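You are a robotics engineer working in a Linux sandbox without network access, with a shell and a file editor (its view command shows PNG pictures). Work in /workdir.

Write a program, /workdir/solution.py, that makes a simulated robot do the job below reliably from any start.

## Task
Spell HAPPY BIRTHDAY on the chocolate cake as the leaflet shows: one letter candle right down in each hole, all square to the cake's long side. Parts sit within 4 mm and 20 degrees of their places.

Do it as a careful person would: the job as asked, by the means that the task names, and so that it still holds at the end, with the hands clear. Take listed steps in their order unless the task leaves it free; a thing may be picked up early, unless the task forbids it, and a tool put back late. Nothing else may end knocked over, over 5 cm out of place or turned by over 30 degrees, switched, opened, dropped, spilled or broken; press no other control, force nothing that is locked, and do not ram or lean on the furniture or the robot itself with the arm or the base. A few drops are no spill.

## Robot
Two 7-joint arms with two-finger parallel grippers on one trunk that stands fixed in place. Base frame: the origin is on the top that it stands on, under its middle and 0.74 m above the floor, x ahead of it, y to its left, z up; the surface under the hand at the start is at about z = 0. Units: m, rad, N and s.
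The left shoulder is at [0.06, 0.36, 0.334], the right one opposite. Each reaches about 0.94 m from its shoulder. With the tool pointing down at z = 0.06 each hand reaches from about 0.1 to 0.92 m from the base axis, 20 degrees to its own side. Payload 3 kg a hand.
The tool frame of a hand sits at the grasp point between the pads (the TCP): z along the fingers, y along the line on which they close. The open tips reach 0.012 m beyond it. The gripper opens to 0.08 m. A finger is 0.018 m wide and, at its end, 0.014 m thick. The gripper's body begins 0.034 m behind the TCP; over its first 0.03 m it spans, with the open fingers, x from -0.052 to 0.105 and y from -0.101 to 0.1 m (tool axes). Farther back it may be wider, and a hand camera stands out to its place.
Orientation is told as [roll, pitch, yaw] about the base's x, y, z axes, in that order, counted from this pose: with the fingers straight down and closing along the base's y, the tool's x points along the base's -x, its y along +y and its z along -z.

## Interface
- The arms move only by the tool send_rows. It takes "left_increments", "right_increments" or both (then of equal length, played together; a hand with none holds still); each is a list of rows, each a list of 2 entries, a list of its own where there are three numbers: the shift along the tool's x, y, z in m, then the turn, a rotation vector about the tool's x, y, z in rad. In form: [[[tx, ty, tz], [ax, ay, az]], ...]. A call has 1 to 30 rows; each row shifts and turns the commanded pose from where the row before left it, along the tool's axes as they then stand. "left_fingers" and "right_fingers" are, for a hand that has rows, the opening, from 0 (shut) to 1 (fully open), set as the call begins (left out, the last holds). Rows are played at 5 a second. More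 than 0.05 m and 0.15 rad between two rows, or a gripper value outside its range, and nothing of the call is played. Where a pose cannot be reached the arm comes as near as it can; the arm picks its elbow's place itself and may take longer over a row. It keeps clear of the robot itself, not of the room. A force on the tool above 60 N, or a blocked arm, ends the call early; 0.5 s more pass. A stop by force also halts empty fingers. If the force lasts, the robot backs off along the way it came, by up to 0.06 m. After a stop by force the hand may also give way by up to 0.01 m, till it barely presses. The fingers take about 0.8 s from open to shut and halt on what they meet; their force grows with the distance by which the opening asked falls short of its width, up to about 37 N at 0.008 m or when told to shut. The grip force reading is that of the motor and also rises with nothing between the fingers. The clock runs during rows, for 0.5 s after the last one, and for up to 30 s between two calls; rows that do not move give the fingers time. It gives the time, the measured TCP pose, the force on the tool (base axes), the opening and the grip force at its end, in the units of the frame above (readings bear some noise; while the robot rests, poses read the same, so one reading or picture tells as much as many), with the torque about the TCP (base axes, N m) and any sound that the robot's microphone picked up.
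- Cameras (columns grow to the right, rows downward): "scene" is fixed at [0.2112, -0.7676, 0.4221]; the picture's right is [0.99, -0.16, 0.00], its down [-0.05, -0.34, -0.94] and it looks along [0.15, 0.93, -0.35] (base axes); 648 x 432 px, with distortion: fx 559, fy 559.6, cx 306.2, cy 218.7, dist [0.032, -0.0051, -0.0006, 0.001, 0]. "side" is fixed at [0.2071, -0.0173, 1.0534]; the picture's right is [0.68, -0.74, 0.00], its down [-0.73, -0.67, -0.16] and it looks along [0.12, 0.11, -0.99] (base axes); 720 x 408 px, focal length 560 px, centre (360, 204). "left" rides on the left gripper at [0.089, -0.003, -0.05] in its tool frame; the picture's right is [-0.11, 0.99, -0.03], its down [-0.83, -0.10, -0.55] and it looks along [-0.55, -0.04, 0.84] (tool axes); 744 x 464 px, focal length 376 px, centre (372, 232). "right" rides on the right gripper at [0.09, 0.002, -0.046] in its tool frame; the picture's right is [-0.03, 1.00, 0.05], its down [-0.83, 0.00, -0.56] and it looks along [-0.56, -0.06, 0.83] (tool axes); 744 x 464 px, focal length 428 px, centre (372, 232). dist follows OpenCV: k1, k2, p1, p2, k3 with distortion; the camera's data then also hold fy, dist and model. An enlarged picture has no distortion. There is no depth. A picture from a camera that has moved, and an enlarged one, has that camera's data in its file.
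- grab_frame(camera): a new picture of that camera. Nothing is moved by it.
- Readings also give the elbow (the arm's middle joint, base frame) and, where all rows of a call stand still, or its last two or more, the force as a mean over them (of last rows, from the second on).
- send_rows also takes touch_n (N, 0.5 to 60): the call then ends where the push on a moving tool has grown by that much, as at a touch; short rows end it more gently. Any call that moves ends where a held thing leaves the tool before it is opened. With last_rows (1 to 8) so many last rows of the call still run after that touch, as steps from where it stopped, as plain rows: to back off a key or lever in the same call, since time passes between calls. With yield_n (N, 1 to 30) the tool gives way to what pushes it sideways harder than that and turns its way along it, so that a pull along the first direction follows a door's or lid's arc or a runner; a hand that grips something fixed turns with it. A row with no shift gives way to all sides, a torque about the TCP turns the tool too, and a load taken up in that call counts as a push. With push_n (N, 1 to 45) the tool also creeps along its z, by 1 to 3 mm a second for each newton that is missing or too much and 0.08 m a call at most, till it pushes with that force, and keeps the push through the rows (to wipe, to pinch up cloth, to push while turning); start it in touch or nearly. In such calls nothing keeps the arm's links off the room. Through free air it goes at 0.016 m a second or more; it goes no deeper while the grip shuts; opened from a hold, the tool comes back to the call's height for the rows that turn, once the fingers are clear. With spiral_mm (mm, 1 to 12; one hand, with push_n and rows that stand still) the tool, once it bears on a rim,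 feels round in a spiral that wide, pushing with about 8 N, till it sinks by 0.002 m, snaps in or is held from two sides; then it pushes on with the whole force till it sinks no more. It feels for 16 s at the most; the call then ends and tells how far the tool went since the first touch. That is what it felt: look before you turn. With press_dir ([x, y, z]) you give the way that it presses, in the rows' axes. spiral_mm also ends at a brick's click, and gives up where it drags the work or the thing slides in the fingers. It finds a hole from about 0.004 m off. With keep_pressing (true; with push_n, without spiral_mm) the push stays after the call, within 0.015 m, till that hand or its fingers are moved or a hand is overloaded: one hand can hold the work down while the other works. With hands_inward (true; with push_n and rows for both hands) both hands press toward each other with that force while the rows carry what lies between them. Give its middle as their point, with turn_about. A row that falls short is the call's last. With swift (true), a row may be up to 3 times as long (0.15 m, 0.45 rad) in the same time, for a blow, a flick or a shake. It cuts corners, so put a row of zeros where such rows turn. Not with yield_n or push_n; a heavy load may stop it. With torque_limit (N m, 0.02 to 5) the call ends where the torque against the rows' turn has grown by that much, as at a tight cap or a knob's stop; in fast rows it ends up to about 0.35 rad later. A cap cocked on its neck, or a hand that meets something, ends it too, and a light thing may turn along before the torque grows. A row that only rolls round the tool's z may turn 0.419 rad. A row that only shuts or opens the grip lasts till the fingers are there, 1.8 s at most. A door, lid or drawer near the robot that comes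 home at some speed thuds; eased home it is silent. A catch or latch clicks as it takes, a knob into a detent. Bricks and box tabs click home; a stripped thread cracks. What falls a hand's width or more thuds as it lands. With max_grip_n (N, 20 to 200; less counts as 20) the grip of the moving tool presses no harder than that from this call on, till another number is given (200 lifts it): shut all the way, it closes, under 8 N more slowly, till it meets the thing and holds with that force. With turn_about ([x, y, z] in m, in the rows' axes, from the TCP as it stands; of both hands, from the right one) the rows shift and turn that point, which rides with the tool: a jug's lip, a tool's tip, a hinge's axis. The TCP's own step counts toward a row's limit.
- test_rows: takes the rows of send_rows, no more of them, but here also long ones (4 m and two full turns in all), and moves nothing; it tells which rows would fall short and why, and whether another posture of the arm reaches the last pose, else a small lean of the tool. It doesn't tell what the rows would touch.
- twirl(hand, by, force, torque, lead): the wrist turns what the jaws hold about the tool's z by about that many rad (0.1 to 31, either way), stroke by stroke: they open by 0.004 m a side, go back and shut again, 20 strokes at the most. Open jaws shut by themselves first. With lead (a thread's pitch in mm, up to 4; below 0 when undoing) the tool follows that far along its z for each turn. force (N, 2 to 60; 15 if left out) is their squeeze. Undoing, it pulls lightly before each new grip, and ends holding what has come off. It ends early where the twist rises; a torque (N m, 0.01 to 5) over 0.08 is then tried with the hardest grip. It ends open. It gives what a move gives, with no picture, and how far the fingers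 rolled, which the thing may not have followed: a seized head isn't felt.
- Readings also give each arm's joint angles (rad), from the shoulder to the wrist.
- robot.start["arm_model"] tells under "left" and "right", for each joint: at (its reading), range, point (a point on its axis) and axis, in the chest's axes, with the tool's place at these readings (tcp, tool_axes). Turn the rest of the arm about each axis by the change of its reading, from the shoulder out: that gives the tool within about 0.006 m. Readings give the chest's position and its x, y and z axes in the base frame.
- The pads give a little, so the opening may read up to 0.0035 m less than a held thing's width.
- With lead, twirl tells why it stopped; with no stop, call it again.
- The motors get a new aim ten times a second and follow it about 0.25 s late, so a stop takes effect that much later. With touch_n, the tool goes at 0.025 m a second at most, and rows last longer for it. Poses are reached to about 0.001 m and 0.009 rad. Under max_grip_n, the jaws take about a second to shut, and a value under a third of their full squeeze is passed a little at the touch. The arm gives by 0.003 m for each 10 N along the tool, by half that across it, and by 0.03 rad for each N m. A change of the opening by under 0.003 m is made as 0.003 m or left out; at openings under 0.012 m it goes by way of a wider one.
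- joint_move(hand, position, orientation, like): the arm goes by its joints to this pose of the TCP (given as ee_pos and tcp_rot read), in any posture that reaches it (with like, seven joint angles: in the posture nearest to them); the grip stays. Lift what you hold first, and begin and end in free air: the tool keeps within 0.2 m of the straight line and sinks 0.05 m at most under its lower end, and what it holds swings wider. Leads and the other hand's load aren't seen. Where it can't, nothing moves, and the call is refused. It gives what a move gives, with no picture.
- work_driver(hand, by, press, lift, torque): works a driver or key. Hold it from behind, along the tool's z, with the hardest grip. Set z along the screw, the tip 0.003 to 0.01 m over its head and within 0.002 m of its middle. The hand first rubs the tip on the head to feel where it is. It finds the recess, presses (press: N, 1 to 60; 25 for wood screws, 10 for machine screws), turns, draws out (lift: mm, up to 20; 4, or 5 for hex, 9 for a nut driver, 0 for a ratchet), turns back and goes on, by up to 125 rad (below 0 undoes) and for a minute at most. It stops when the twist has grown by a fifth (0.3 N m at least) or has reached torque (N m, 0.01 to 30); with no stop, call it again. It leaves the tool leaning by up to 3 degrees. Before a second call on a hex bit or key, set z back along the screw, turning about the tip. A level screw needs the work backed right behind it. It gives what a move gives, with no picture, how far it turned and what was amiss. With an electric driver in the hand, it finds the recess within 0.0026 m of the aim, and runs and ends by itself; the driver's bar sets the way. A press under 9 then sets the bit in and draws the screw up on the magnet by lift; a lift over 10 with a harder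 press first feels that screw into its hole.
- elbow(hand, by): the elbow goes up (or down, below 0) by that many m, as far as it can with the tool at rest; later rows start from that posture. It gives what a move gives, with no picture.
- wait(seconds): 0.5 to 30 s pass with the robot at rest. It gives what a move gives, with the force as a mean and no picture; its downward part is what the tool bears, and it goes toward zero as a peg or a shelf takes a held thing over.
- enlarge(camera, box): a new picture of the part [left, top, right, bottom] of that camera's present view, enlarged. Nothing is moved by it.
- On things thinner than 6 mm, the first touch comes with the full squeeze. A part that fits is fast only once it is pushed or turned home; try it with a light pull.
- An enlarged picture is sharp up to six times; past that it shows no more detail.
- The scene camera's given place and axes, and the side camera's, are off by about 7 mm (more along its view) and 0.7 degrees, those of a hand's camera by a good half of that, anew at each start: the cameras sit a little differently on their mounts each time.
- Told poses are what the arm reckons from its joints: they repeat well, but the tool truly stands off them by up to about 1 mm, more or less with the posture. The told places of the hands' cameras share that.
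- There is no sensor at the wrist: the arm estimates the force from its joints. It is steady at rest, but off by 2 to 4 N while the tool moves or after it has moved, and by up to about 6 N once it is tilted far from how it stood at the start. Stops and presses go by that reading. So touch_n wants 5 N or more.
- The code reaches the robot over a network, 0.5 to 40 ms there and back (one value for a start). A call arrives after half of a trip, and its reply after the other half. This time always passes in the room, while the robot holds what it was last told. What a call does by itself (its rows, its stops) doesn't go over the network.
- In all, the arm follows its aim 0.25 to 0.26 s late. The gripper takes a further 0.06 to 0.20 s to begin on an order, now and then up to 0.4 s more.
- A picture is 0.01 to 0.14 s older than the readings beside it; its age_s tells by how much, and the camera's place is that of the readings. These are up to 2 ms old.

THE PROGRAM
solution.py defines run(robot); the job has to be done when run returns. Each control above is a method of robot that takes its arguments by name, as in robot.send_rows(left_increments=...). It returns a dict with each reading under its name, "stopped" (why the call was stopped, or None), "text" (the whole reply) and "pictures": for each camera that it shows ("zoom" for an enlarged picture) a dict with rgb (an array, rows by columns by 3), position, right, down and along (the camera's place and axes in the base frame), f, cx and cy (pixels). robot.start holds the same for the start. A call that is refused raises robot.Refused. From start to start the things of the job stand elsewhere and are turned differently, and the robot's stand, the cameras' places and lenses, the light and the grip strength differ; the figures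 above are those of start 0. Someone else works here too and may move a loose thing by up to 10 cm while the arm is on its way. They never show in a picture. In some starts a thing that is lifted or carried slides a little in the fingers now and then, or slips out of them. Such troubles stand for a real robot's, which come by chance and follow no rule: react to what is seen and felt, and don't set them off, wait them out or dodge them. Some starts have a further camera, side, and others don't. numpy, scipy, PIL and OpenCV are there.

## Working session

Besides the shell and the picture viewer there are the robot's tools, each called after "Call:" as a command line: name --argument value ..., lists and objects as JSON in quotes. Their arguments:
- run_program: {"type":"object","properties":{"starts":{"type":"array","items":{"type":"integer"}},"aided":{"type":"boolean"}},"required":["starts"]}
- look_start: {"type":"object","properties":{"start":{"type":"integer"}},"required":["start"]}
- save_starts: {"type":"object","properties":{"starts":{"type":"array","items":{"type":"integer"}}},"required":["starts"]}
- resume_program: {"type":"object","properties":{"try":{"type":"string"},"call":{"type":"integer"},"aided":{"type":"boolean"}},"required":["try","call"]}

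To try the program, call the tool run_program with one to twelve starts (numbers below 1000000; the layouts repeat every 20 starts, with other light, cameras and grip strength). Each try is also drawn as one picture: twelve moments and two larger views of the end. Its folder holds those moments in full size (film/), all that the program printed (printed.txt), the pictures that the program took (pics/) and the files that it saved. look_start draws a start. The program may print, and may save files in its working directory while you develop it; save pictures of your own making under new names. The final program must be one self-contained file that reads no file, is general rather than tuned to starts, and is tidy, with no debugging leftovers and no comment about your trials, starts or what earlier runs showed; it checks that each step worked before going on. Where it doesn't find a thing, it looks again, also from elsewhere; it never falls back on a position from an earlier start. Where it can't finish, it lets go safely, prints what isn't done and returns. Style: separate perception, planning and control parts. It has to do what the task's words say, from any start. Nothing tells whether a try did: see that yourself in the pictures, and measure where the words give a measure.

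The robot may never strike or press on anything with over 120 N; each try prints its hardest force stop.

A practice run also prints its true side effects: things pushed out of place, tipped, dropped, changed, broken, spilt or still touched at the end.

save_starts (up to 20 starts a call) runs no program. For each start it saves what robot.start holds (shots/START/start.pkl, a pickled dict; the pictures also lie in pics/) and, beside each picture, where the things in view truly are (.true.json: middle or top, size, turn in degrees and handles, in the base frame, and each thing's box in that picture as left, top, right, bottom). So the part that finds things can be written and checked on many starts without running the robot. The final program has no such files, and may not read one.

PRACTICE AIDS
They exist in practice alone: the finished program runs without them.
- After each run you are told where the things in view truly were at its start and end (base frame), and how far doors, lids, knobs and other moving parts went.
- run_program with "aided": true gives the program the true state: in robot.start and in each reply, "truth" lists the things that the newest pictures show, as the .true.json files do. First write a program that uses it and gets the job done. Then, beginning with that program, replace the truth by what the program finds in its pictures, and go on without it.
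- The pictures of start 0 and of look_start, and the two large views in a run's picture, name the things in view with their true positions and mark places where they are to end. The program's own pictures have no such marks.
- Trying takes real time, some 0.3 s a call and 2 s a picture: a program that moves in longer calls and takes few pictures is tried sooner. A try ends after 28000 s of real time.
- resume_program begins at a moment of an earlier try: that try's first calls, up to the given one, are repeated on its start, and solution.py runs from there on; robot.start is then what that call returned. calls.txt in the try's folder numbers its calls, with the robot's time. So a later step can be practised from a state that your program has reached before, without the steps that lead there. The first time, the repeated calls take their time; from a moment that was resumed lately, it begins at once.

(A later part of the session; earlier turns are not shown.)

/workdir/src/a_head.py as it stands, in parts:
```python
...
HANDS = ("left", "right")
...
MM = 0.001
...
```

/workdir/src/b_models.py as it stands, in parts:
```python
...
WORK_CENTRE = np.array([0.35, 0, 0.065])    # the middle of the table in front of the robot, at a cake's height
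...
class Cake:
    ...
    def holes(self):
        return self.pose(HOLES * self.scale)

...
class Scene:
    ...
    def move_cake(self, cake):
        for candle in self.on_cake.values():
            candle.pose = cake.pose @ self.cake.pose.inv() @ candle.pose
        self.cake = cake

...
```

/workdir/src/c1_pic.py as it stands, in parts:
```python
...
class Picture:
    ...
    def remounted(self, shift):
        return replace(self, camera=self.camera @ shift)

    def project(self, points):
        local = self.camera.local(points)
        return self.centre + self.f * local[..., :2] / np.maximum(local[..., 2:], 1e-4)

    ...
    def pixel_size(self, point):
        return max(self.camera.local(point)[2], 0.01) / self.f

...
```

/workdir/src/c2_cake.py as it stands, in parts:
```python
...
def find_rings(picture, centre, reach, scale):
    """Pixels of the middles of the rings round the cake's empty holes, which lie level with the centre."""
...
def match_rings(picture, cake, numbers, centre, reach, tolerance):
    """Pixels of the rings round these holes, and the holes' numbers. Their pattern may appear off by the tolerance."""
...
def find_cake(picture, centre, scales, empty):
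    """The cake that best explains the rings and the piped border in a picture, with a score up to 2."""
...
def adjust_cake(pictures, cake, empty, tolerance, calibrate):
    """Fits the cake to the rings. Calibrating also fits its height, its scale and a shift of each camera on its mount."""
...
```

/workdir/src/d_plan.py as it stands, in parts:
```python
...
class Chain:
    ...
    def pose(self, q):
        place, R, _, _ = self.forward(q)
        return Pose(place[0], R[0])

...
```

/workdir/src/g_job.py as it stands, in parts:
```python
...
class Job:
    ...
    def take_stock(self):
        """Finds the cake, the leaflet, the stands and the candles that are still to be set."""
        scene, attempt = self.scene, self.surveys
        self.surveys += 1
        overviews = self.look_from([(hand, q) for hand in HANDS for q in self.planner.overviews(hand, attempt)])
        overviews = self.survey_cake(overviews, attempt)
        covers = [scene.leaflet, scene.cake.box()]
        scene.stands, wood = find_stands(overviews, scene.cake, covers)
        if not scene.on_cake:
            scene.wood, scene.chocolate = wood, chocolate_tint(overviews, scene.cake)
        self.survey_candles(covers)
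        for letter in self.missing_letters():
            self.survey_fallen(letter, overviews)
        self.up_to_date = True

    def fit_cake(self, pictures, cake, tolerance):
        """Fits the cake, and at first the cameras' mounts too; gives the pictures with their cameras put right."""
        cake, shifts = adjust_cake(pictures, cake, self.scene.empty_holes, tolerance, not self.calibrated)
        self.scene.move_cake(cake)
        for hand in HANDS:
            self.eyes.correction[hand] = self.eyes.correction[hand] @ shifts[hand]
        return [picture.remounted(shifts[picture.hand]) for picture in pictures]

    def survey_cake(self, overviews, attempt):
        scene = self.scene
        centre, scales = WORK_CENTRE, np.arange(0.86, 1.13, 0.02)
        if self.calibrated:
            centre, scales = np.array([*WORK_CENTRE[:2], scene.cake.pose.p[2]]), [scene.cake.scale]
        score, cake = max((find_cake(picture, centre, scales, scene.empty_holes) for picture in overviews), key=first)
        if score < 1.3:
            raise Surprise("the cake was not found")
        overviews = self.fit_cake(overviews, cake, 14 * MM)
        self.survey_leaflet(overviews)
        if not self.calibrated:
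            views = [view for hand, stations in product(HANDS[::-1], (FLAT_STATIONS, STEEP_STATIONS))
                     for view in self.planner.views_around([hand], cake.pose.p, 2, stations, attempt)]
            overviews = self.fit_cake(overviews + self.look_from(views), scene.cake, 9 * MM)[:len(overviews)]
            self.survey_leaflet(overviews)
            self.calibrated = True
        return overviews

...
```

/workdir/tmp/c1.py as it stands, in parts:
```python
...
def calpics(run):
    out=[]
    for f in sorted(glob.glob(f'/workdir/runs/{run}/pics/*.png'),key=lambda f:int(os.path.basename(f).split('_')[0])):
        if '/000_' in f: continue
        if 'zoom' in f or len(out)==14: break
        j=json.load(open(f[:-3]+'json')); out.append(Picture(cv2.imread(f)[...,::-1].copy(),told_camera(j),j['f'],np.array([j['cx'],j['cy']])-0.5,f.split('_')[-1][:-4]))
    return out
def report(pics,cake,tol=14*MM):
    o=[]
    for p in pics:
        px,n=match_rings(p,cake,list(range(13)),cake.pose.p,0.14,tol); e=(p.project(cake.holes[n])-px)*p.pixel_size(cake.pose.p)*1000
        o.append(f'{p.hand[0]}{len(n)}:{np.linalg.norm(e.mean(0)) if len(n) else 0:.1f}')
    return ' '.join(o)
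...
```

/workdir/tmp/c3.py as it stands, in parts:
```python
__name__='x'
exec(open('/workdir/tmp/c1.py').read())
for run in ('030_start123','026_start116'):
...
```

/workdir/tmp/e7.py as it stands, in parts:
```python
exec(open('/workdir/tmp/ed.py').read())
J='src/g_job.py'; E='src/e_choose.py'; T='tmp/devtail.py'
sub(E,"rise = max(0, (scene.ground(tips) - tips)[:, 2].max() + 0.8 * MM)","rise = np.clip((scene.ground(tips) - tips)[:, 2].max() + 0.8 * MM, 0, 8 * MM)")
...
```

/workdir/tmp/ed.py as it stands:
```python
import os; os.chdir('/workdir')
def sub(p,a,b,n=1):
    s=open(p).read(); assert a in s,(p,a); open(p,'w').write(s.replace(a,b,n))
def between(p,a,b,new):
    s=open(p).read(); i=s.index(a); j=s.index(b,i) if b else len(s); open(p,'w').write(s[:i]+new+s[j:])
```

```bash
cd /workdir; cat > tmp/e1.py <<'EOF'
exec(open('/workdir/tmp/ed.py').read())
between('src/c2_cake.py','def match_rings','def find_cake','''def match_rings(picture, cake, numbers, centre, reach, tolerance):
    """Pixels of the rings round these holes, and the holes' numbers. Their pattern may appear off by the tolerance."""
    pixels = find_rings(picture, centre, reach, cake.scale)
    offsets = (pixels[:, None] - picture.project(cake.holes[numbers])) * picture.pixel_size(centre)

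    def pairing(shift):
        gaps = np.linalg.norm(offsets - shift, axis=2)
        return (gaps < 1.5 * MM + tolerance / 5) & (gaps == gaps.min(axis=1, keepdims=True))

    shifts = sorted(offsets[np.linalg.norm(offsets, axis=2) < tolerance], key=np.linalg.norm)
    rows, columns = np.nonzero(max(map(pairing, shifts), key=np.sum, default=np.zeros((0, 0))))
    return pixels[rows], np.array(numbers, int)[columns]


''')
EOF
python tmp/e1.py
cat > tmp/c5.py <<'EOF'
__name__='x'
exec(open('/workdir/tmp/c1.py').read())
_fr=find_rings
def calib(run,dz):
    pics=calpics(run); E=list(range(13))
    s,cake=max((find_cake(p,WORK_CENTRE+dz*Z,np.arange(0.86,1.13,0.02),E) for p in pics[:6]),key=first)
    out=''
    for n,tol in ((6,30),(14,25),(14,6)):
        cake,sh=adjust_cake(pics[:n],cake,E,tol*MM,True); pics=[p.remounted(sh[p.hand]) for p in pics]
        out+=' z%.1f s%.3f'%(cake.pose.p[2]*1000,cake.scale)
    return run+' %+3d'%(dz*1000)+out+' '+report(pics,cake)
for run in sys.argv[2:]:
    for dz in eval(sys.argv[1]): print(calib(run,dz*MM),flush=True)
EOF
cd runs; (python ../tmp/c5.py "(0,)" 031* > ../tmp/o1.txt &  python ../tmp/c5.py "(-20,20)" 031_start208 031_start209 031_start123 026_start10[0-2] > ../tmp/o2.txt; wait); cat ../tmp/o1.txt ../tmp/o2.txt
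```

```text
031_start106  +0 z64.0 s1.000 z62.4 s1.004 z62.4 s1.004 l13:0.2 l13:0.4 l13:0.1 r13:0.2 r13:0.5 r13:0.7 r13:0.2 r13:0.2 r13:0.3 r13:0.2 l13:0.6 l13:0.3 l13:0.1 l13:0.5
031_start123  +0 z64.5 s1.056 z67.5 s1.053 z67.5 s1.052 l13:0.5 l11:1.3 l11:0.7 r13:0.2 r13:0.2 r9:0.2 r13:0.8 r11:0.5 r13:0.9 r10:0.8 l12:1.2 l13:1.0 l13:1.3 l13:0.3
031_start202  +0 z69.2 s1.003 z66.3 s1.008 z66.3 s1.008 l12:0.4 l13:0.9 l13:0.3 r13:0.3 r9:0.9 r9:0.4 r12:0.5 r10:0.7 r10:0.6 r13:0.2 l11:0.1 l12:0.3 l13:0.2 l13:0.3
031_start207  +0 z61.5 s1.034 z61.5 s1.034 z61.5 s1.034 l13:0.3 l11:0.3 l10:0.2 r13:0.3 r12:0.1 r11:0.4 r12:0.4 r13:0.4 r13:0.2 r13:0.1 l12:0.2 l13:0.2 l13:0.3 l12:0.1
031_start208  +0 z54.3 s0.962 z52.8 s0.963 z52.8 s0.963 l12:0.2 l13:1.0 l13:0.7 r13:0.2 r12:0.5 r13:0.6 r13:0.4 r13:0.6 r11:1.1 r13:0.5 l13:1.0 l13:0.2 l11:0.5 l13:0.5
031_start209  +0 z67.8 s1.050 z67.8 s1.049 z67.8 s1.049 l10:0.0 l13:0.0 r13:0.0 r9:0.2 r10:0.2 r13:0.4 r12:0.4 r12:0.4 r13:0.5 l13:0.5 l13:0.2 l11:0.5 l13:0.4
031_start210  +0 z62.4 s1.006 z61.0 s1.007 z61.0 s1.007 l13:0.8 l12:0.7 l10:0.5 r13:0.5 r6:0.4 r7:0.9 r13:0.6 r10:0.3 r13:0.4 r12:0.5 l10:0.8 l13:0.2 l13:0.7 l13:0.3
031_start211  +0 z61.1 s0.953 z60.4 s0.954 z60.4 s0.954 l13:0.3 l12:0.5 r13:0.0 r13:0.2 r13:0.1 r13:0.3 r13:0.6 r12:0.1 r13:0.2 l10:0.5 l13:0.3 l13:0.1 l13:0.2
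031_start212  +0 z59.6 s1.020 z59.4 s1.020 z59.4 s1.020 l13:0.1 l9:0.2 l5:0.3 r13:0.4 r12:0.4 r11:0.2 r13:0.2 r13:0.2 r13:0.1 r13:0.1 l13:0.2 l13:0.2 l13:0.1 l13:0.3
031_start213  +0 z55.8 s0.976 z55.8 s0.976 z55.8 s0.976 l13:0.0 l7:0.2 l8:0.1 r13:0.0 r13:0.1 r12:0.1 r13:0.3 r11:0.1 r13:0.3 r13:0.0 l11:0.1 l13:0.1 l11:0.3 l13:0.2
031_start214  +0 z59.0 s1.005 z58.3 s1.005 z58.3 s1.005 l13:0.2 l13:0.2 l13:0.1 r13:0.2 r13:0.3 r13:0.2 r13:0.2 r12:0.4 r12:0.3 r13:0.1 l13:0.1 l13:0.7 l13:0.1 l13:0.5
031_start218  +0 z62.8 s0.932 z60.6 s0.931 z60.6 s0.931 l13:0.5 l13:0.5 r13:0.3 r13:1.1 r13:0.8 r10:1.7 r13:0.4 r13:0.9 r13:0.4 l10:0.5 l13:0.9 l13:0.1 l13:0.5
031_start208 -20 z54.3 s0.962 z52.8 s0.963 z52.8 s0.963 l12:0.2 l13:1.0 l13:0.7 r13:0.2 r12:0.5 r13:0.6 r13:0.4 r13:0.6 r11:1.1 r13:0.5 l13:1.0 l13:0.2 l11:0.5 l13:0.5
031_start208 +20 z67.1 s0.906 z52.4 s0.964 z52.8 s0.963 l12:0.2 l13:1.0 l13:0.7 r13:0.2 r12:0.5 r13:0.6 r13:0.4 r13:0.6 r11:1.1 r13:0.5 l13:1.0 l13:0.2 l11:0.5 l13:0.5
031_start209 -20 z49.1 s1.088 z67.7 s1.051 z67.8 s1.049 l10:0.0 l13:0.0 r13:0.1 r9:0.2 r10:0.2 r13:0.4 r12:0.4 r12:0.4 r13:0.5 l13:0.5 l13:0.2 l11:0.5 l13:0.4
031_start209 +20 z67.8 s1.050 z67.8 s1.049 z67.8 s1.049 l10:0.0 l13:0.0 r13:0.0 r9:0.2 r10:0.2 r13:0.4 r12:0.4 r12:0.4 r13:0.5 l13:0.5 l13:0.2 l11:0.5 l13:0.4
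031_start123 -20 z64.5 s1.056 z67.5 s1.053 z67.5 s1.052 l13:0.5 l11:1.3 l11:0.7 r13:0.2 r13:0.2 r9:0.2 r13:0.8 r11:0.5 r13:0.9 r10:0.8 l12:1.2 l13:1.0 l13:1.3 l13:0.3
031_start123 +20 z64.6 s1.056 z67.5 s1.053 z67.5 s1.052 l13:0.5 l11:1.3 l11:0.7 r13:0.2 r13:0.2 r9:0.2 r13:0.8 r11:0.5 r13:0.9 r10:0.8 l12:1.2 l13:1.0 l13:1.3 l13:0.3
026_start100 -20 z67.3 s1.014 z67.4 s1.013 z67.4 s1.013 l13:0.1 l13:0.2 l13:0.2 r12:0.2 r13:0.2 r13:0.2 r13:0.2 r13:0.1 r13:0.3 r13:0.3 l11:0.1 l13:0.3 l13:0.4 l13:0.1
026_start100 +20 z67.3 s1.014 z67.4 s1.013 z67.4 s1.013 l13:0.1 l13:0.2 l13:0.2 r12:0.2 r13:0.2 r13:0.2 r13:0.2 r13:0.1 r13:0.3 r13:0.3 l11:0.1 l13:0.3 l13:0.4 l13:0.1
026_start101 -20 z58.8 s1.007 z59.2 s1.007 z59.2 s1.007 l12:0.1 l13:0.2 r13:0.1 r13:0.1 r13:0.2 r13:0.2 r13:0.0 r12:0.3 r13:0.3 l13:0.2 l13:0.3 l12:0.1 l13:0.3
026_start101 +20 z58.8 s1.007 z59.2 s1.007 z59.2 s1.007 l12:0.1 l13:0.2 r13:0.1 r13:0.1 r13:0.2 r13:0.2 r13:0.0 r12:0.3 r13:0.3 l13:0.2 l13:0.3 l12:0.1 l13:0.3
026_start102 -20 z67.3 s1.004 z65.9 s1.004 z65.9 s1.004 l11:0.5 l12:0.7 l5:0.8 r13:0.1 r10:0.2 r10:0.1 r13:0.7 r12:0.2 r12:0.4 r13:0.5 l11:0.6 l13:0.4 l11:0.3 l13:0.4
026_start102 +20 z67.3 s1.004 z65.9 s1.004 z65.9 s1.004 l11:0.5 l12:0.7 l5:0.8 r13:0.1 r10:0.2 r10:0.1 r13:0.7 r12:0.2 r12:0.4 r13:0.5 l11:0.6 l13:0.4 l11:0.3 l13:0.4
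```

```bash
cd /workdir; cat > tmp/e1.py <<'EOF'
exec(open('/workdir/tmp/ed.py').read())
p='src/g_job.py'
between(p,'    def fit_cake','    def survey_cake','''    def fit_cake(self, pictures, cake):
        """Fits the cake, and at first the cameras' mounts too; gives the pictures with their cameras put right."""
        for tolerance in (28 * MM, 8 * MM):
            cake, shifts = adjust_cake(pictures, cake, self.scene.empty_holes, tolerance, not self.calibrated)
            pictures = [picture.remounted(shifts[picture.hand]) for picture in pictures]
            for hand in HANDS:
                self.eyes.correction[hand] = self.eyes.correction[hand] @ shifts[hand]
        self.scene.move_cake(cake)
        return pictures

''')
sub(p,'self.fit_cake(overviews, cake, 14 * MM)','self.fit_cake(overviews, cake)')
sub(p,'scene.cake, 9 * MM)','scene.cake)')
EOF
python tmp/e1.py; F='s/ +/ /g; s/^ ?([0-9]+) [0-9]+ [0-9]+\/ ?[0-9]+/\1/; s/array//g'; for s in 209 202 218; do echo == $s; grep -B3 -E 'SETBACK' runs/031_start$s/log.txt | grep -E "SETBACK|PICK|confirm|send_" | grep -v "refused a move"| sed -E "$F" | cut -c1-230 | head -40; done
```

```text
== 209
96 PICK 1 A right [ 0.255 -0.372 0.004] w 27 tilt 24.0 3.0 [ 1.03 -1.395 -1.235 2.922 -0.909 1.768 -2.343]
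103 confirm A sup 0.96 [] tip [ 0.2 -0.1 0.1] mid [ 0.1 -0.7 0.1] rot [ 0.6 -0. -0. ] 
105 confirm A sup 0.82 [] tip [-0. -1.6 0.3] mid [-0. -1.4 0.3] rot [-0.1 -0. -1.2] 
106 SETBACK Setback the right arm fell short: out of reach [([ 0.145, -0.702, 0.002, 2. , 0.003, 1.497, -0.005]), ([ 1.166, -0.283, -1.431, 3.03 , -0.618, 0.682, -2.787])]
333 PICK 7 R left [ 0.177 -0.364 0.004] w 26 tilt 34.0 5.6 [ 0.874 1.16 0.794 0.856 -0.165 1.53 -1.917]
341 confirm R sup 0.94 [] tip [ 0. -1.9 0.1] mid [-0.1 -1.3 0.1] rot [-0.8 -0.2 0.3] 
343 confirm R sup 0.72 [] tip [-0.4 -0. 0.4] mid [-0.3 -0.6 0.4] rot [0.7 0. 0.2] 
344 SETBACK Setback the left arm fell short: out of reach [([ 0.892, 1.248, 0.742, 0.988, -0.173, 1.311, -1.941]), ([ 0.15 , -0.698, 0. , 2. , 0.002, 1.499, -0.002])]
346 PICK 7 R left [ 0.175 -0.364 0.004] w 26 tilt 34.0 5.65 [ 0.872 1.139 0.773 0.888 -0.139 1.509 -1.916]
348 SETBACK Setback the left arm can't get down to the R [([ 0.871, 1.138, 0.775, 0.89 , -0.141, 1.508, -1.916]), ([ 0.15 , -0.698, 0. , 2. , 0.002, 1.499, -0.002])]
348 PICK 7 R left [ 0.175 -0.364 0.004] w 26 tilt 34.0 5.65 [ 0.872 1.139 0.773 0.888 -0.139 1.509 -1.916]
350 SETBACK Setback the left arm can't get down to the R [([ 0.873, 1.14 , 0.775, 0.888, -0.141, 1.51 , -1.915]), ([ 0.15 , -0.698, 0. , 2. , 0.002, 1.499, -0.002])]
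350 PICK 7 R left [ 0.175 -0.364 0.004] w 26 tilt 34.0 5.65 [ 0.872 1.139 0.773 0.888 -0.139 1.509 -1.916]
352 SETBACK Setback the left arm can't get down to the R [([ 0.873, 1.14 , 0.775, 0.888, -0.141, 1.51 , -1.915]), ([ 0.15 , -0.698, 0. , 2. , 0.002, 1.499, -0.002])]
388 PICK 7 R left [ 0.177 -0.365 0.004] w 26 tilt 34.0 5.7 [ 0.876 1.159 0.791 0.856 -0.162 1.529 -1.917]
396 confirm R sup 0.94 [] tip [-0.2 -2.2 0. ] mid [-0.1 -1.9 0. ] rot [-0.4 0. 0.2] 
398 confirm R sup 0.75 [] tip [-0.1 0.1 0.3] mid [-0. -0.5 0.3] rot [0.7 0. 0.2] 
399 SETBACK Setback the left arm fell short: out of reach [([ 0.894, 1.239, 0.73 , 0.998, -0.157, 1.304, -1.951]), ([ 0.15 , -0.702, 0. , 2.002, 0.002, 1.497, -0.003])]
401 SETBACK Surprise no R was found within reach [([ 0.864, 1.087, 0.78 , 1.009, -0.119, 1.431, -1.89 ]), ([ 0.15 , -0.702, 0. , 2.002, 0.002, 1.497, -0.003])]
529 send_ [ 0.286 -0.078 0.102] 0.0094 [-2.5, 0.6, 1.7] []
533 PICK 9 H right [ 0.327 -0.443 0.004] w 9 tilt 0.0 2.86 [ 0.662 -1.24 -1.191 2.964 -1.141 1.31 -0.87 ]
537 SETBACK Setback the right arm can't get down to the H [([ 0.145, -0.702, 0.002, 2.002, 0.003, 1.497, -0.005]), ([ 0.634, -1.196, -1.169, 2.971, -1.112, 1.264, -0.894])]
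== 202
269 send_ [0.27 0.056 0.094] 0.009 [-0.1, 2.6, 3.7] []
273 PICK 6 I right [ 0.342 -0.4 0.005] w 9 tilt 0.0 2.51 [ 0.834 -1.215 -1.197 2.953 -1.14 1.289 -0.92 ]
281 SETBACK Setback the right arm can't get down to the I [([ 0.141, -0.703, 0.002, 2.004, 0.007, 1.496, -0.007]), ([ 0.803, -1.152, -1.168, 2.96 , -1.101, 1.229, -0.949])]
454 send_ [ 0.251 -0.06 0.093] 0.0088 [-0.6, 2.3, 1.0] []
458 PICK 10 D left [ 0.342 -0.279 0.005] w 9 tilt 0.0 1.03 [ 0.858 0.635 0.366 1.564 -0.257 0.99 -0.075]
458 SETBACK Refusal the right arm found no clear way [([ 0.616, -0.173, 0.145, 2.477, 0.379, 0.801, -1.855]), ([-1.281, 0.653, 2.094, 2.868, -0.845, 0.689, -2.998])]
== 218
255 PICK 6 I right [ 0.474 -0.359 0.004] w 8 tilt 0.0 1.06 [ 0.002 -0.143 0.002 2.669 0.001 0.616 -1.92 ]
261 confirm I sup 0.96 [] tip [ 0. -1.5 0.1] mid [-0.3 -1.8 0.1] rot [ 0.3 -0.4 0.3] 
263 confirm I sup 0.85 [] tip [-1.8 0.1 0.1] mid [-1.8 0.2 0.1] rot [-0.2 -0.1 1.4] 
266 SETBACK Setback the fingers didn't close on the I [([ 0.148, -0.702, 0. , 2.002, 0.002, 1.497, -0.002]), ([-0.009, 0.293, 0.012, 2.66 , 0.002, 0.185, -1.95 ])]
270 PICK 6 I right [ 0.472 -0.357 0.004] w 8 tilt 24.0 0.98 [-0.061 -0.048 -0.054 2.528 0.461 0.924 0.744]
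274 confirm I sup 0.37 [] tip [-1.4 -4.5 0.3] mid [-1.4 0.7 -0. ] rot [-7. 0.1 2.2] 
274 SETBACK Surprise the I is no longer where it was [([ 0.148, -0.702, 0. , 2.002, 0.002, 1.497, -0.002]), ([-0.169, -0.049, 0.052, 2.531, 0.473, 0.923, 0.735])]
```

```bash
cd /workdir; cat src/d_plan.py src/e_choose.py
```

```text
# ======================================================================================
# Planning: postures and paths
# ======================================================================================

REST = np.array([0.15, -0.7, 0, 2.0, 0, 1.5, 0])    # raised, above the arm's own side of the table


def hand_spheres(opening, mount):
    """Spheres (x, y, z, radius) in the tool frame that cover the fingers, the gripper and its camera."""
    balls = []
    for side in (-1, 1):
        balls += [(0, side * (opening / 2 + 0.007), 0.003, 0.009), (0, side * (opening / 2 + 0.014), -0.018, 0.013)]
        balls += [(x, side * 0.091, -0.045, 0.012) for x in (-0.01, 0.01)]
    balls += [(0, y, -0.058, 0.025) for y in np.linspace(-0.078, 0.078, 7)]
    balls += [(0, y, -0.088, 0.031) for y in np.linspace(-0.074, 0.074, 5)]
    balls += [(0, 0, -0.135, 0.048), (0, -0.06, -0.135, 0.032)]
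    balls += [(-0.04, 0, -0.066, 0.024), (0.06, 0, -0.085, 0.02), (*mount([0, 0, -0.016]), 0.026)]
    return np.array(balls)


class Chain:
    """Kinematics and bulk of one arm, for many postures at once."""

    def __init__(self, model, chest):
        self.at = np.array(model["at"])
        self.low, self.high = np.array(model["range"]).T
        self.points = chest(model["point"])
        self.axes = unit(np.array(model["axis"]) @ chest.R.T)
        self.tool = chest @ Pose(model["tcp"], Rotation.from_matrix(np.transpose(model["tool_axes"])).as_matrix())
        self.skew = np.array([np.cross(np.eye(3), axis) for axis in self.axes])
        self.shoulder = self.points[0]
        self.column = np.array([(*self.shoulder[:2], z, r) for z, r in
                                ((0.02, 0.078), (0.07, 0.07), (0.12, 0.062), (0.16, 0.06), (0.2, 0.064), (0.25, 0.072))])

    def forward(self, q):
        """Tool places, tool axes, joint points and joint axes."""
        delta = np.atleast_2d(q) - self.at
        R, shift = np.tile(np.eye(3), (len(delta), 1, 1)), np.zeros((len(delta), 3))
        points, axes = [], []
        for point, axis, skew, angle in zip(self.points, self.axes, self.skew, delta.T[..., None, None]):
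            points.append(R @ point + shift)
            axes.append(R @ axis)
            R = R @ (np.eye(3) + np.sin(angle) * skew + (1 - np.cos(angle)) * (skew @ skew))
            shift = points[-1] - R @ point
        return R @ self.tool.p + shift, R @ self.tool.R, np.stack(points, 1), np.stack(axes, 1)

    def pose(self, q):
        place, R, _, _ = self.forward(q)
        return Pose(place[0], R[0])

    def inverse(self, goal, seeds, rounds=50, margin=0.03):
        """The posture that each seed leads to, and whether it reaches the goal."""
        low, high = self.low + margin, self.high - margin
        q = np.clip(np.atleast_2d(seeds), low, high)
        for _ in range(rounds):
            place, R, points, axes = self.forward(q)
            error = np.c_[goal.p - place, 0.3 * rotvec_of(goal.R @ R.transpose(0, 2, 1))]
            if np.abs(error).max() < 2e-5:
                break
            J = np.concatenate([np.cross(axes, place[:, None] - points), 0.3 * axes], 2)
            for _ in range(2):
                step = (J @ np.linalg.solve(J.transpose(0, 2, 1) @ J + 1e-4 * np.eye(6), error[..., None]))[..., 0]
                J = J * ~(((q <= low) & (step < 0)) | ((q >= high) & (step > 0)))[..., None]
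            step *= np.minimum(1, 0.4 / np.abs(step).max(1, keepdims=True).clip(1e-9))
            q = np.clip(q + step, low, high)
        return q, np.linalg.norm(error, axis=1) < 3e-4

    def solutions(self, goal, samples=150):
        """All postures that reach the goal, sampled over the last joint's range."""
        place, R, points, axes = (part[0] for part in self.forward(np.zeros(7)))
        shoulder, elbow, wrist, flange = points[[0, 3, 4, 6]]
        sign = np.sign(axes[0, 2])
        q7 = np.tile(np.linspace(self.low[6], self.high[6], samples), 2)
        whole, unrolled = goal @ Pose(place, R).inv(), turn(-q7[:, None] * axes[6])
        link6 = whole.R @ unrolled
        reach = shoulder - whole(flange + unrolled @ (wrist - flange))
        upper, fore = np.linalg.norm(shoulder - elbow), np.linalg.norm(wrist - elbow)
        bend = (upper ** 2 + fore ** 2 - np.sum(reach ** 2, 1)) / (2 * upper * fore)
        q4 = 2 * np.pi - angle_between(shoulder - elbow, wrist - elbow) - np.arccos(bend.clip(-1, 1))
        a = np.einsum("nij,ni->nj", link6, reach)
        b = elbow - wrist + turn(-q4[:, None] * Y) @ (shoulder - elbow)
        pitch = b[:, 2] / np.hypot(a[:, 0], a[:, 2])
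        q6 = np.repeat([1, -1], samples) * np.arccos(pitch.clip(-1, 1)) - np.arctan2(a[:, 0], a[:, 2])
        c = np.einsum("nij,nj->ni", turn(q6[:, None] * Y), a)
        q5 = np.arctan2(b[:, 1], b[:, 0]) - np.arctan2(c[:, 1], c[:, 0])
        link3 = link6 @ turn(-q6[:, None] * Y) @ turn(-q5[:, None] * Z) @ turn(-q4[:, None] * Y)
        q1, q2 = np.arctan2(link3[:, 1, 2], link3[:, 0, 2]), np.arccos(link3[:, 2, 2].clip(-1, 1))
        q3 = np.arctan2(link3[:, 2, 1], -link3[:, 2, 0])
        q = np.c_[sign * q1, q2, sign * q3, q4, sign * q5, q6, q7][(np.abs(bend) < 1) & (np.abs(pitch) < 1)]
        q = np.vstack([q, q * [1, -1, 1, 1, 1, 1, 1] + [np.pi, 0, np.pi, 0, 0, 0, 0]])
        q = (q - self.low) % (2 * np.pi) + self.low
        return q[self.slack(q).min(axis=1, initial=np.inf) > 0.03]

    def slack(self, q):
        return np.minimum(q - self.low, self.high - q)

    def spheres(self, q, tool_balls):
        """Spheres of the upper arm, the forearm with the wrist, and the hand: each (postures, n, 4)."""
        place, R, points, axes = self.forward(q)
        shoulder, upper, elbow, wrist = (points[:, j] for j in (0, 2, 3, 4))
        fore = wrist + axes[:, 4] * np.sum((elbow - wrist) * axes[:, 4], 1, keepdims=True)
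        knuckle = place + R[:, :, 2] * np.sum((wrist - place) * R[:, :, 2], 1, keepdims=True)

        def pack(balls):
            return np.stack([np.c_[centre, np.full(len(centre), radius)] for centre, radius in balls], 1)

        upper_arm = [(shoulder + k * 0.065 * axes[:, 1], 0.065) for k in (-1, 0, 1)]
        upper_arm += [(shoulder + t * (upper - shoulder), 0.064) for t in (0.25, 0.5, 0.75)]
        upper_arm += [(elbow + k * 0.05 * axes[:, 3], 0.065) for k in (-1, 1)]
        forearm = [(fore + t * (wrist - fore), 0.06) for t in (0.25, 0.42, 0.6, 0.8, 1)]
        forearm += [(fore + t * (wrist - fore) + k * 0.075 * axes[:, 5], 0.048) for t in (0.75, 1) for k in (-1, 1)]
        forearm += [(knuckle + t * R[:, :, 2], 0.05) for t in (-0.04, 0, 0.05)]
        centres = place[:, None] + tool_balls[:, :3] @ R.transpose(0, 2, 1)
        radii = np.broadcast_to(tool_balls[:, 3:], (*centres.shape[:2], 1))
        return pack(upper_arm), pack(forearm), np.concatenate([centres, radii], 2)


def sphere_gap(a, b):
    """The least gap between two sets of spheres, for each posture."""
    a, b = a[..., :, None, :], b[..., None, :, :]
    return (np.linalg.norm(a[..., :3] - b[..., :3], axis=-1) - a[..., 3] - b[..., 3]).min(axis=(-1, -2))


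class Space:
    """Where one arm is free to go, among the room's boxes and with the other arm at rest."""

    LINK_MARGIN = 0.012
    ARM_MARGIN = 0.032      # the robot keeps this far from itself

    def __init__(self, chain, tool_balls, boxes, other_arm):
        self.chain, self.tool_balls, self.boxes, self.other_arm = chain, tool_balls, boxes, other_arm
        self.column_margins = np.outer(np.where((tool_balls[:, 2] > -0.03) | (tool_balls[:, 0] > 0.05), 28, 33), [0, 0, 0, MM])
        self.random = np.random.default_rng()

    def hand_clearance(self, pose):
        balls = np.c_[pose(self.tool_balls[:, :3]), self.tool_balls[:, 3]]
        gaps = [(box.distance(balls[:, :3]) - balls[:, 3]).min() for box in self.boxes]
        return min(*gaps, sphere_gap(balls + self.column_margins, self.chain.column),
                   sphere_gap(balls, self.other_arm) - self.ARM_MARGIN)

    def gaps(self, q):
        """The clearance to each obstacle, for each posture."""
        upper_arm, forearm, hand = self.chain.spheres(q, self.tool_balls)
        links = np.concatenate([upper_arm[:, 3:], forearm], 1) + [0, 0, 0, self.LINK_MARGIN]
        balls = np.concatenate([links, hand], 1)
        gaps = [(box.distance(balls[..., :3]) - balls[..., 3]).min(1) for box in self.boxes]
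        wrist = forearm[:, [4, -3, -2, -1]] + [0, 0, 0, self.LINK_MARGIN]
        gaps += [sphere_gap(np.concatenate([wrist, hand + self.column_margins], 1), self.chain.column),
                 sphere_gap(np.concatenate([wrist, hand], 1), upper_arm[:, :6]),
                 sphere_gap(hand, forearm[:, :3]), sphere_gap(balls, self.other_arm) - self.ARM_MARGIN]
        return np.array(gaps)

    def clearance(self, q):
        return self.gaps(q).min(axis=0)

    def strain(self, q, gaps):
        """How awkward each posture is: near joint limits, things or the robot itself, with a low or straight elbow, or twisted."""
        tight = 50 * np.maximum(0, 0.025 - gaps.min(0)) + 120 * np.maximum(0, 0.02 - gaps[len(self.boxes):].min(0))
        limits = (np.maximum(0, 1 - self.chain.slack(q) / [0.4, 0.4, 0.4, 0.2, 0.4, 0.4, 0.4]) ** 2).sum(1)
        twist = np.maximum(0, np.abs(np.c_[q[:, 0] + q[:, 2], q[:, 2], q[:, 4]]) - [1.6, 1.8, 1.5]) @ [3, 1, 1]
        elbow_height = self.chain.forward(q)[2][:, 3, 2]
        return tight + 4 * limits + twist + 4 * np.maximum(0, 0.56 - elbow_height) + 6 * np.maximum(0, 1.1 - q[:, 3])

    def posture(self, poses, near, least=0.002):
        """The best posture at the last pose among those that can follow all the poses: (cost, posture)."""
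        q = self.chain.solutions(poses[0])
        cost = np.zeros(len(q))
        for pose in poses:
            if len(q):
                moved, reached = self.chain.inverse(pose, q, rounds=12)
                gaps = self.gaps(moved)
                good = reached & (np.abs(moved - q).max(1) < 0.6) & (gaps.min(0) > least)
                q, cost = moved[good], np.maximum(cost, self.strain(moved, gaps))[good]
        if not len(q):
            return np.inf, None
        cost += 0.12 * np.linalg.norm(q - near, axis=1) + 0.1 * (np.abs(q[:, 2]) + np.abs(q[:, 4]))
        return cost.min(), q[cost.argmin()]

    def is_free(self, a, b, least):
        """Whether the straight way in joint space is clear; near its ends it may be as tight as they are."""
        steps = int(np.abs(b - a).max() / 0.04) + 3
        gaps = self.gaps(np.linspace(a, b, steps))
        ramp = np.arange(steps) * 0.001 - 0.003
        return bool((gaps >= np.minimum(least, np.minimum(gaps[:, :1] + ramp, gaps[:, -1:] + ramp[::-1]))).all())

    def path(self, start, goal, least=0.012):
        """Postures that lead from start to goal, or None."""
        if self.is_free(start, goal, least):
            return [start, goal]
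        nodes = [start, goal, REST]
        for t, rise in product((0, 0.25, 0.5, 0.75, 1), (0.05, 0.1, 0.2)):
            q = start + t * (goal - start)
            nodes.append(self.chain.inverse(self.chain.pose(q).shifted(rise * Z), q)[0][0])
        for count, spread in ((0, 0), (60, 0.2), (60, 0.4), (60, 0.7)):
            extra = self.random.dirichlet([0.5] * 3, count) @ nodes[:3] + self.random.normal(0, spread, (count, 7))
            others = np.vstack([nodes[2:], np.clip(extra, self.chain.low + 0.1, self.chain.high - 0.1)])
            route = self.shortest_route(np.vstack([start, goal, others[self.clearance(others) > least]]), least)
            if route:
                return route
        return None

    def shortest_route(self, nodes, least):
        """Searches from node 0 to node 1, checking only the legs that a shortest route uses."""
        length = np.linalg.norm((nodes[:, None] - nodes) * [1, 1, 1, 1, 0.5, 0.7, 0.3], axis=2) + 0.1
        checked = set()
        for _ in range(120):
            _, before = dijkstra(length, indices=0, return_predecessors=True)
            if before[1] < 0:
                return None
            route = [1]
            while route[0]:
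                route.insert(0, before[route[0]])
            for a, b in zip(route, route[1:]):
                if (a, b) not in checked and not self.is_free(nodes[a], nodes[b], least):
                    length[a, b] = length[b, a] = 0
                    break
                checked.add((a, b))
            else:
                return list(nodes[route])
        return None


# ======================================================================================
# Planning: views, grips and transfers
# ======================================================================================

TRUNK = Box.between(Pose(), [-0.3, -0.04, 0], [0.1, 0.04, 1.2])
IDLE_OPENING = 0.026
FREE_HEIGHT = 0.125                                 # of the tool above the cake, where a move by the joints may begin
LIFT = 0.04                                         # draws a spike well out of its hole
RELEASE_HEIGHT = 0.003                              # above the hole's bottom, so as not to press on the cake
MEETING_POINT = (0.32, 0, 0.33)                     # where one hand passes a candle to the other
HOVER_HEIGHT, HOVER_OFFSET = 0.011, 0.023           # of the spike's tip, above the icing and beside its row

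# Grips as (drawback, headings, tilt). At headings 0 and 180 the pads lie on the letter's faces, else on its edges.
FACES, EDGES = (0, 180), (90, 270)
UPRIGHT_GRIPS = ((0, FACES, 0), (0.4, FACES, 12), (0.8, FACES, 24), (1.6, FACES, 36),
                 *((2.5 + abs(tilt) / 50, EDGES, tilt) for tilt in (0, -12, -24, -34, 24, 36, 48, 57, 60, 63)))
FALLEN_GRIPS = tuple((4 + abs(abs(tilt) - 90) / 30, FACES + EDGES, tilt) for tilt in (90, -90, 105, -75, 120, -60, 135, -45))
FRAIL_EDGES = "AITY"                                # the round end of a stroke can wedge in the pads' groove, and crack
# Of the grasp point under the letter's top. The pads must lie on a bar of the T and the I: a bare stem wedges in their groove.
GRIP_DEPTH = {**dict.fromkeys(STROKES, 14 * MM), "T": 9 * MM, "I": 18 * MM}


@dataclass
class Descent:
    """A way down from a posture in free air to a pose of the tool."""

    cost: float
    posture: np.ndarray = None
    bottom: Pose = None


@dataclass
class Load:
    """A candle in a hand: its pose in the tool frame, its width between the pads, and the way to where it was."""

    hand: str
    candle: Candle
    held: Pose
    width: float
    source: Descent = None

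    @property
    def opening(self):
        return self.width + (0.016 if self.candle.upright else 0.01)

    @property
    def by_spike(self):
        return self.width < 2 * self.candle.shape.half_thickness

    def tool_for(self, pose):
        return pose @ self.held.inv()


@dataclass
class Placing:
    """How a load gets into a hole. Hover and seat are poses of the candle."""

    cost: float
    hole: int = None
    posture: np.ndarray = None
    hover: Pose = None
    seat: Pose = None
< truncated lines 285-381 >
...s pose into free air, the best first; none if it is there."""
        aim = self.rig.aim[hand]
        rise = (self.scene.cake.pose.p[2] + FREE_HEIGHT if self.scene.leaflet else 0.36) - aim.p[2]
        return [[aim.shifted(min(LIFT, share * rise) * Z), aim.shifted(share * rise * Z + ahead * X)]
                for share, ahead in ((1, 0), (1, 0.03), (0.7, 0), (0.45, 0), (0.25, 0)) if rise > 0.01]

    # ----- views

    def view_pose(self, hand, target, azimuth, elevation, distance):
        """The tool's pose when its camera looks at the target from this direction (in degrees)."""
        back, down = (direction(np.radians(azimuth), np.radians(elevation + extra)) for extra in (0, 90))
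        return Pose(target + distance * back, np.c_[np.cross(back, down), down, -back]) @ self.eyes.mount(hand).inv()

    def view_posture(self, space, hand, pose):
        if space.hand_clearance(pose) < 0.02:
            return np.inf, None
        return space.posture([pose], self.rig.joints(hand), least=0.015)

    def overviews(self, hand, attempt):
        """Postures high above the table, from which the hand's half of it and the leaflet show."""
        side, space, sway = SIDE[hand], self.space(hand), (0, 12, -12)[attempt % 3]
        views = (([0.35, side * 0.22, 0.03], 0, 80), ([0.5, side * 0.03, 0.08], 30, 52), ([0.48, side * 0.03, 0.08], 8, 56))
        found = [self.view_posture(space, hand, self.view_pose(hand, np.array(target), 180 - side * aside + sway, elevation, 0.46))
                 for target, aside, elevation in views]
        return [posture for _, posture in found if posture is not None]

    def views_around(self, hands, target, count, stations, attempt=0):
        """(hand, posture) for views of the target from directions far apart. A station is (elevation, distance)."""
        options = []
        for hand in hands:
            space = self.space(hand)
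            for azimuth in np.arange(0, 360, 30) + 10 * attempt:
                for rank, station in enumerate(stations):
                    pose = self.view_pose(hand, target, azimuth, *station)
                    eye = pose(self.eyes.mount(hand).p)
                    if self.scene.leaflet.hides(eye, target + 15 * RING_RIM).any():
                        continue
                    cost, posture = self.view_posture(space, hand, pose)
                    if cost < 2.5:
                        options.append((cost + 0.3 * rank, np.radians(azimuth), hand, posture))
                        break

        def drawback(chosen):
            alike = [1.5 * np.cos(2 * (a[1] - b[1])) + np.cos(a[1] - b[1]) + 0.3 * (a[2] != b[2]) for a, b in combinations(chosen, 2)]
            return sum(option[0] for option in chosen) + sum(alike)

        chosen = min(combinations(options, min(count, len(options))), key=drawback)
        return sorted((option[2:] for option in chosen), key=lambda view: (view[0], view[1][6]))

    def watching(self, load, placing, pictures=()):
        """The cost of the free hand's best view of the hovering spike and its hole, and the posture for it.

        The view should cross that of the holding hand and those of the given pictures.
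        """
        holder, hand, cake = load.hand, OTHER[load.hand], self.scene.cake
        hover, seated, ring = load.tool_for(placing.hover), load.tool_for(placing.seat), cake.holes[placing.hole]
        postures = [self.rig.chain[holder].inverse(pose, placing.posture)[0][0] for pose in (hover, seated, seated.shifted(0.09 * Z))]
        space = self.space(hand, other_postures=np.array([placing.posture] + postures))
        things = self.scene.things(load.candle)
        covers = things + hand_boxes(hover, load.width, self.eyes.mount(holder)) + [replace(load.candle, pose=placing.hover).box()]
        spike = placing.hover(np.outer([-4, 2, 8, 14, 20], MM * Z))
        eyes = [picture.camera.p for picture in pictures] or [hover(self.eyes.mount(holder).p)] * placing.own_view
        taken = unit((np.reshape(eyes, (-1, 3)) - ring) * [1, 1, 0])
        options = []
        for azimuth, elevation, distance in product(range(0, 360, 12), (22, 30, 38, 46, 54), (0.26, 0.33, 0.42, 0.52)):
            eye = spike[2] + distance * direction(*np.radians([azimuth, elevation]))
            behind = eye + (spike - eye) * (eye[2] - ring[2]) / (eye[2] - spike[:, 2:])
            if np.linalg.norm(behind - ring, axis=1).min() > 9 * MM:
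                alike = np.sum(np.abs(taken @ direction(np.radians(azimuth), 0)) ** 3)
                options.append((1.5 * np.mean(~cake.is_plain(behind)) + 2 * alike + 3 * (distance - 0.26) + abs(elevation - 36) / 30
                                + self.tried[hand, azimuth // 36], eye, behind, (azimuth, elevation, distance)))
        best = (np.inf, None)
        for drawback, eye, behind, view in sorted(options, key=first):
            if drawback + 0.4 > best[0]:
                break
            if not hidden(eye, np.vstack([spike, ring + RING_RIM]), covers).any():
                cost, posture = self.view_posture(space, hand, self.view_pose(hand, spike[2], *view))
                best = min(best, (drawback + cost + 1.5 * hidden(eye, behind, things).mean(), posture), key=first)
        return best

    def watch_posture(self, load, placing, pictures):
        """The best of those views to which the free arm has a clear way."""
        hand = OTHER[load.hand]
        for _ in range(4):
            posture = self.watching(load, placing, pictures)[1]
            if posture is None:
                break
            x, y, _ = self.rig.chain[hand].pose(posture)(self.eyes.mount(hand).p) - placing.hover.p
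            way = self.route(hand, posture, load)
            self.tried[hand, round(np.degrees(np.arctan2(y, x))) % 360 // 36] += 1 if way else 10
            if way:
                return posture
        raise Setback("the free hand has no view of the spike")

    # ----- transfers

    def descent(self, space, way, rises, near):
        """The way leads from the lowest pose to the foot of a rise into free air, the first one that can be had."""
        if min(space.hand_clearance(pose) for pose in way) > 0.002:
            for rank, (height, ahead) in enumerate(product(rises, (0, 0.03))):
                upward = [way[-1].shifted(share * (height * Z + ahead * X)) for share in (0.5, 1)]
                cost, posture = space.posture(way + upward, near)
                if posture is not None:
                    return Descent(cost + rank / 2, posture, way[0])
        return Descent(np.inf)

    def hovering(self, load, hole, seat):
        """Where the spike can hang beside its hole, over plain icing, and whether its own hand's camera sees both."""
        cake, ring = self.scene.cake, HOLES[hole] * self.scene.cake.scale
        poses = [Pose(cake.pose(ring + [aside * MM, -np.sign(ring[1]) * HOVER_OFFSET, HOVER_HEIGHT]), seat.R)
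                 for aside in (0, 20, -20, 40, -40, 55, -55) if abs(ring[0] + aside * MM) < 0.108 * cake.scale]
        poses = np.roll(poses, -self.tried["hovering"])
        for pose in poses:
            covers = self.scene.things(load.candle) + [replace(load.candle, pose=pose).box()]
            view = self.eyes.preview(load.hand, load.tool_for(pose), load.width)
            if view.camera.p[2] > pose.p[2] + 0.04 and view.sees(np.vstack([cake.pose(ring) + RING_RIM, pose(9 * MM * Z)]), covers).all():
                return pose, True
        return poses[0], False

    def insertion(self, load, hole, heading, near):
        """How the load gets into this hole, turned by the heading (in degrees) from square."""
        seat = self.scene.cake.seat(hole) @ Pose(R=turn(np.radians(heading) * Z))
        space = self.space(load.hand, load.opening, load.candle)
        release = seat.shifted(RELEASE_HEIGHT * Z)
        if space.hand_clearance(load.tool_for(release)) < 0.002:
            return Placing(np.inf)
        hover, own_view = self.hovering(load, hole, seat)
        descent = self.descent(space, [load.tool_for(pose) for pose in (release, seat.shifted(0.035 * Z), hover)], (0.07, 0.055), near)
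        return Placing(descent.cost + 1.5 * (not own_view), hole, descent.posture, hover, seat, own_view)

    def parking(self, load, hole, near):
        """How the load gets into a spare hole, from which it can be taken again with a better grip."""
        scene, letter = self.scene, load.candle.letter
        spare = [other for other in scene.empty_holes if GREETING[other] != letter]
        options = [self.insertion(load, other, heading, near)
                   for other in spare[::-2][:3] or [hole] for heading in range(0, 360, 30 if spare else 10)]
        for placing in sorted(options, key=lambda option: option.cost):
            if np.isfinite(placing.cost):
                parked = replace(load.candle, pose=placing.seat)
                if any(np.isfinite(self.approach(grip_on(parked, hand, heading, 0), load.candle).cost)
                       for hand, heading in product(HANDS, FACES)):
                    return replace(placing, cost=placing.cost + 3)
        return Placing(np.inf)

    def placing(self, load, hole, near, limit=np.inf):
        """How the load gets into its hole or, with a grip that doesn't allow for that, into a spare one."""
        options = [self.insertion(load, hole, 0, near)]
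        if load.candle.letter in SYMMETRIC:
            reverse = self.insertion(load, hole, 180, near)
            options.append(replace(reverse, cost=reverse.cost + 2.5))
        if limit > 3 and not any(np.isfinite(option.cost) for option in options):
            options = [self.parking(load, hole, near)]
        options = [replace(option, cost=option.cost + self.watching(load, option)[0] / 2) for option in options if option.cost < limit]
        return min(options, key=lambda option: option.cost, default=Placing(np.inf))

    def planting(self, load, hole):
        """The placing for the next attempt with a candle that is in the hand."""
        for _ in range(5):
            placing = self.placing(load, hole, self.rig.joints(load.hand))
            self.tried["hovering"] += 1
            if np.isfinite(placing.cost):
                return placing
        raise Setback(f"the {load.hand} arm can't reach a hole with the {load.candle.letter}")

    def approach(self, load, without):
        """The descent to a candle that is to be taken."""
        tool = load.tool_for(straightened(load.candle))
        way = [tool.shifted(2.3 * MM * Z * (not load.candle.upright)), tool.shifted(LIFT * Z)]
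        rise = self.scene.cake.pose.p[2] + FREE_HEIGHT - way[1].p[2]
        return self.descent(self.space(load.hand, load.opening, without), way, (rise, rise - 0.04), REST)

    def candidates(self, hole):
        """The candles with this hole's letter. One that is parked, fallen or close to an arm's base goes first."""
        scene = self.scene
        parked = [candle for other, candle in scene.on_cake.items() if other not in scene.done]
        pressing = [candle for candle in scene.off_cake if not candle.upright
                    or any(np.linalg.norm((candle.middle - chain.shoulder)[:2]) < 0.2 for chain in self.rig.chain.values())]
        return [[candle for candle in group if candle.letter == GREETING[hole]] for group in (parked, pressing, scene.off_cake)]

    def picking(self, hole):
        """Which candle which hand should take for this hole, and how."""
        for candles in self.candidates(hole):
            options = []
            for candle, hand in product(candles, HANDS):
                for drawback, heading, load in grips_on(candle, hand, self.scene):
                    key = (*np.round(candle.middle[:2] / 0.03), hand, heading)
                    options.append((drawback + 2 * self.tried[key], key, load))
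            best = (np.inf, None, None)
            for drawback, key, load in sorted(options, key=first):
                if drawback + 1.5 > best[0]:
                    break
                load.source = self.approach(load, load.candle)
                cost = drawback + load.source.cost
                if cost + 0.7 < best[0]:
                    if load.candle.upright:
                        cost += self.placing(load, hole, load.source.posture, best[0] - cost - 0.4).cost
                    best = min(best, (cost, key, load), key=first)
            if best[2]:
                self.tried[best[1]] += 1
                return best[2]
        raise Surprise(f"no {GREETING[hole]} was found within reach")

    # ----- fallen candles

    def laying(self, load):
        """The load with a roomy place on a stand or the table as its source, where a lying candle can be taken by its spike."""
        scene, foot, options = self.scene, Pose(self.scene.ground(load.candle.middle)), []
        for place, heading in product(scene.ground(WORK_CENTRE + shift_grid((0.1, 0.5, 0), 0.05)), range(0, 360, 45)):
            laid = replace(load.candle, pose=Pose(place, turn(np.radians(heading) * Z)) @ foot.inv() @ load.candle.pose)
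            ends = [laid.pose.p, laid.middle]
            room = min(box.distance(ends).min() for box in scene.things() + [scene.cake.box()])
            if room > 0.025 and np.ptp(scene.ground(around(ends, 0.025))[:, 2]) < MM:
                options.append((0.05 * abs(place[1]) - min(room, 0.08), laid))
        for _, laid in sorted(options, key=first):
            source = self.approach(replace(load, candle=laid), laid)
            if source.cost < 6 and (laid.upright or any(self.approach(grip_on_spike(laid, hand), laid).cost < 3 for hand in HANDS)):
                return replace(load, candle=laid, source=source)
        raise Setback(f"there is no room to lay the {load.candle.letter} down")

    def handover(self, load, hole):
        """How a candle that is held by its spike gets into the other hand: the postures of giver and taker, and the new load."""
        taker, stood = OTHER[load.hand], replace(load.candle, pose=Pose(self.scene.ground(load.candle.middle)))
        along, across = unit([0, SIDE[taker], 1]), unit([0, SIDE[taker], -1])
        tool = Pose(MEETING_POINT, np.c_[-along, np.cross(along, across), across])
        offering = self.space(load.hand, load.width).posture([tool], REST)[1]
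        best = (np.inf,)
        for drawback, heading, taken in grips_on(stood, taker, self.scene):
            if offering is not None and heading in FACES:
                space, meeting = self.space(taker, other_postures=offering), taken.tool_for(tool @ load.held)
                cost, waiting = space.posture([meeting.shifted(0.06 * along)], REST)
                if drawback + cost < best[0] and space.hand_clearance(meeting) > -space.ARM_MARGIN - 5 * MM:
                    best = min(best, (drawback + cost + self.placing(taken, hole, waiting).cost, offering, waiting, taken), key=first)
        if not np.isfinite(best[0]):
            raise Setback(f"the {taker} hand can't take the {stood.letter} over")
        return best[1:]
```

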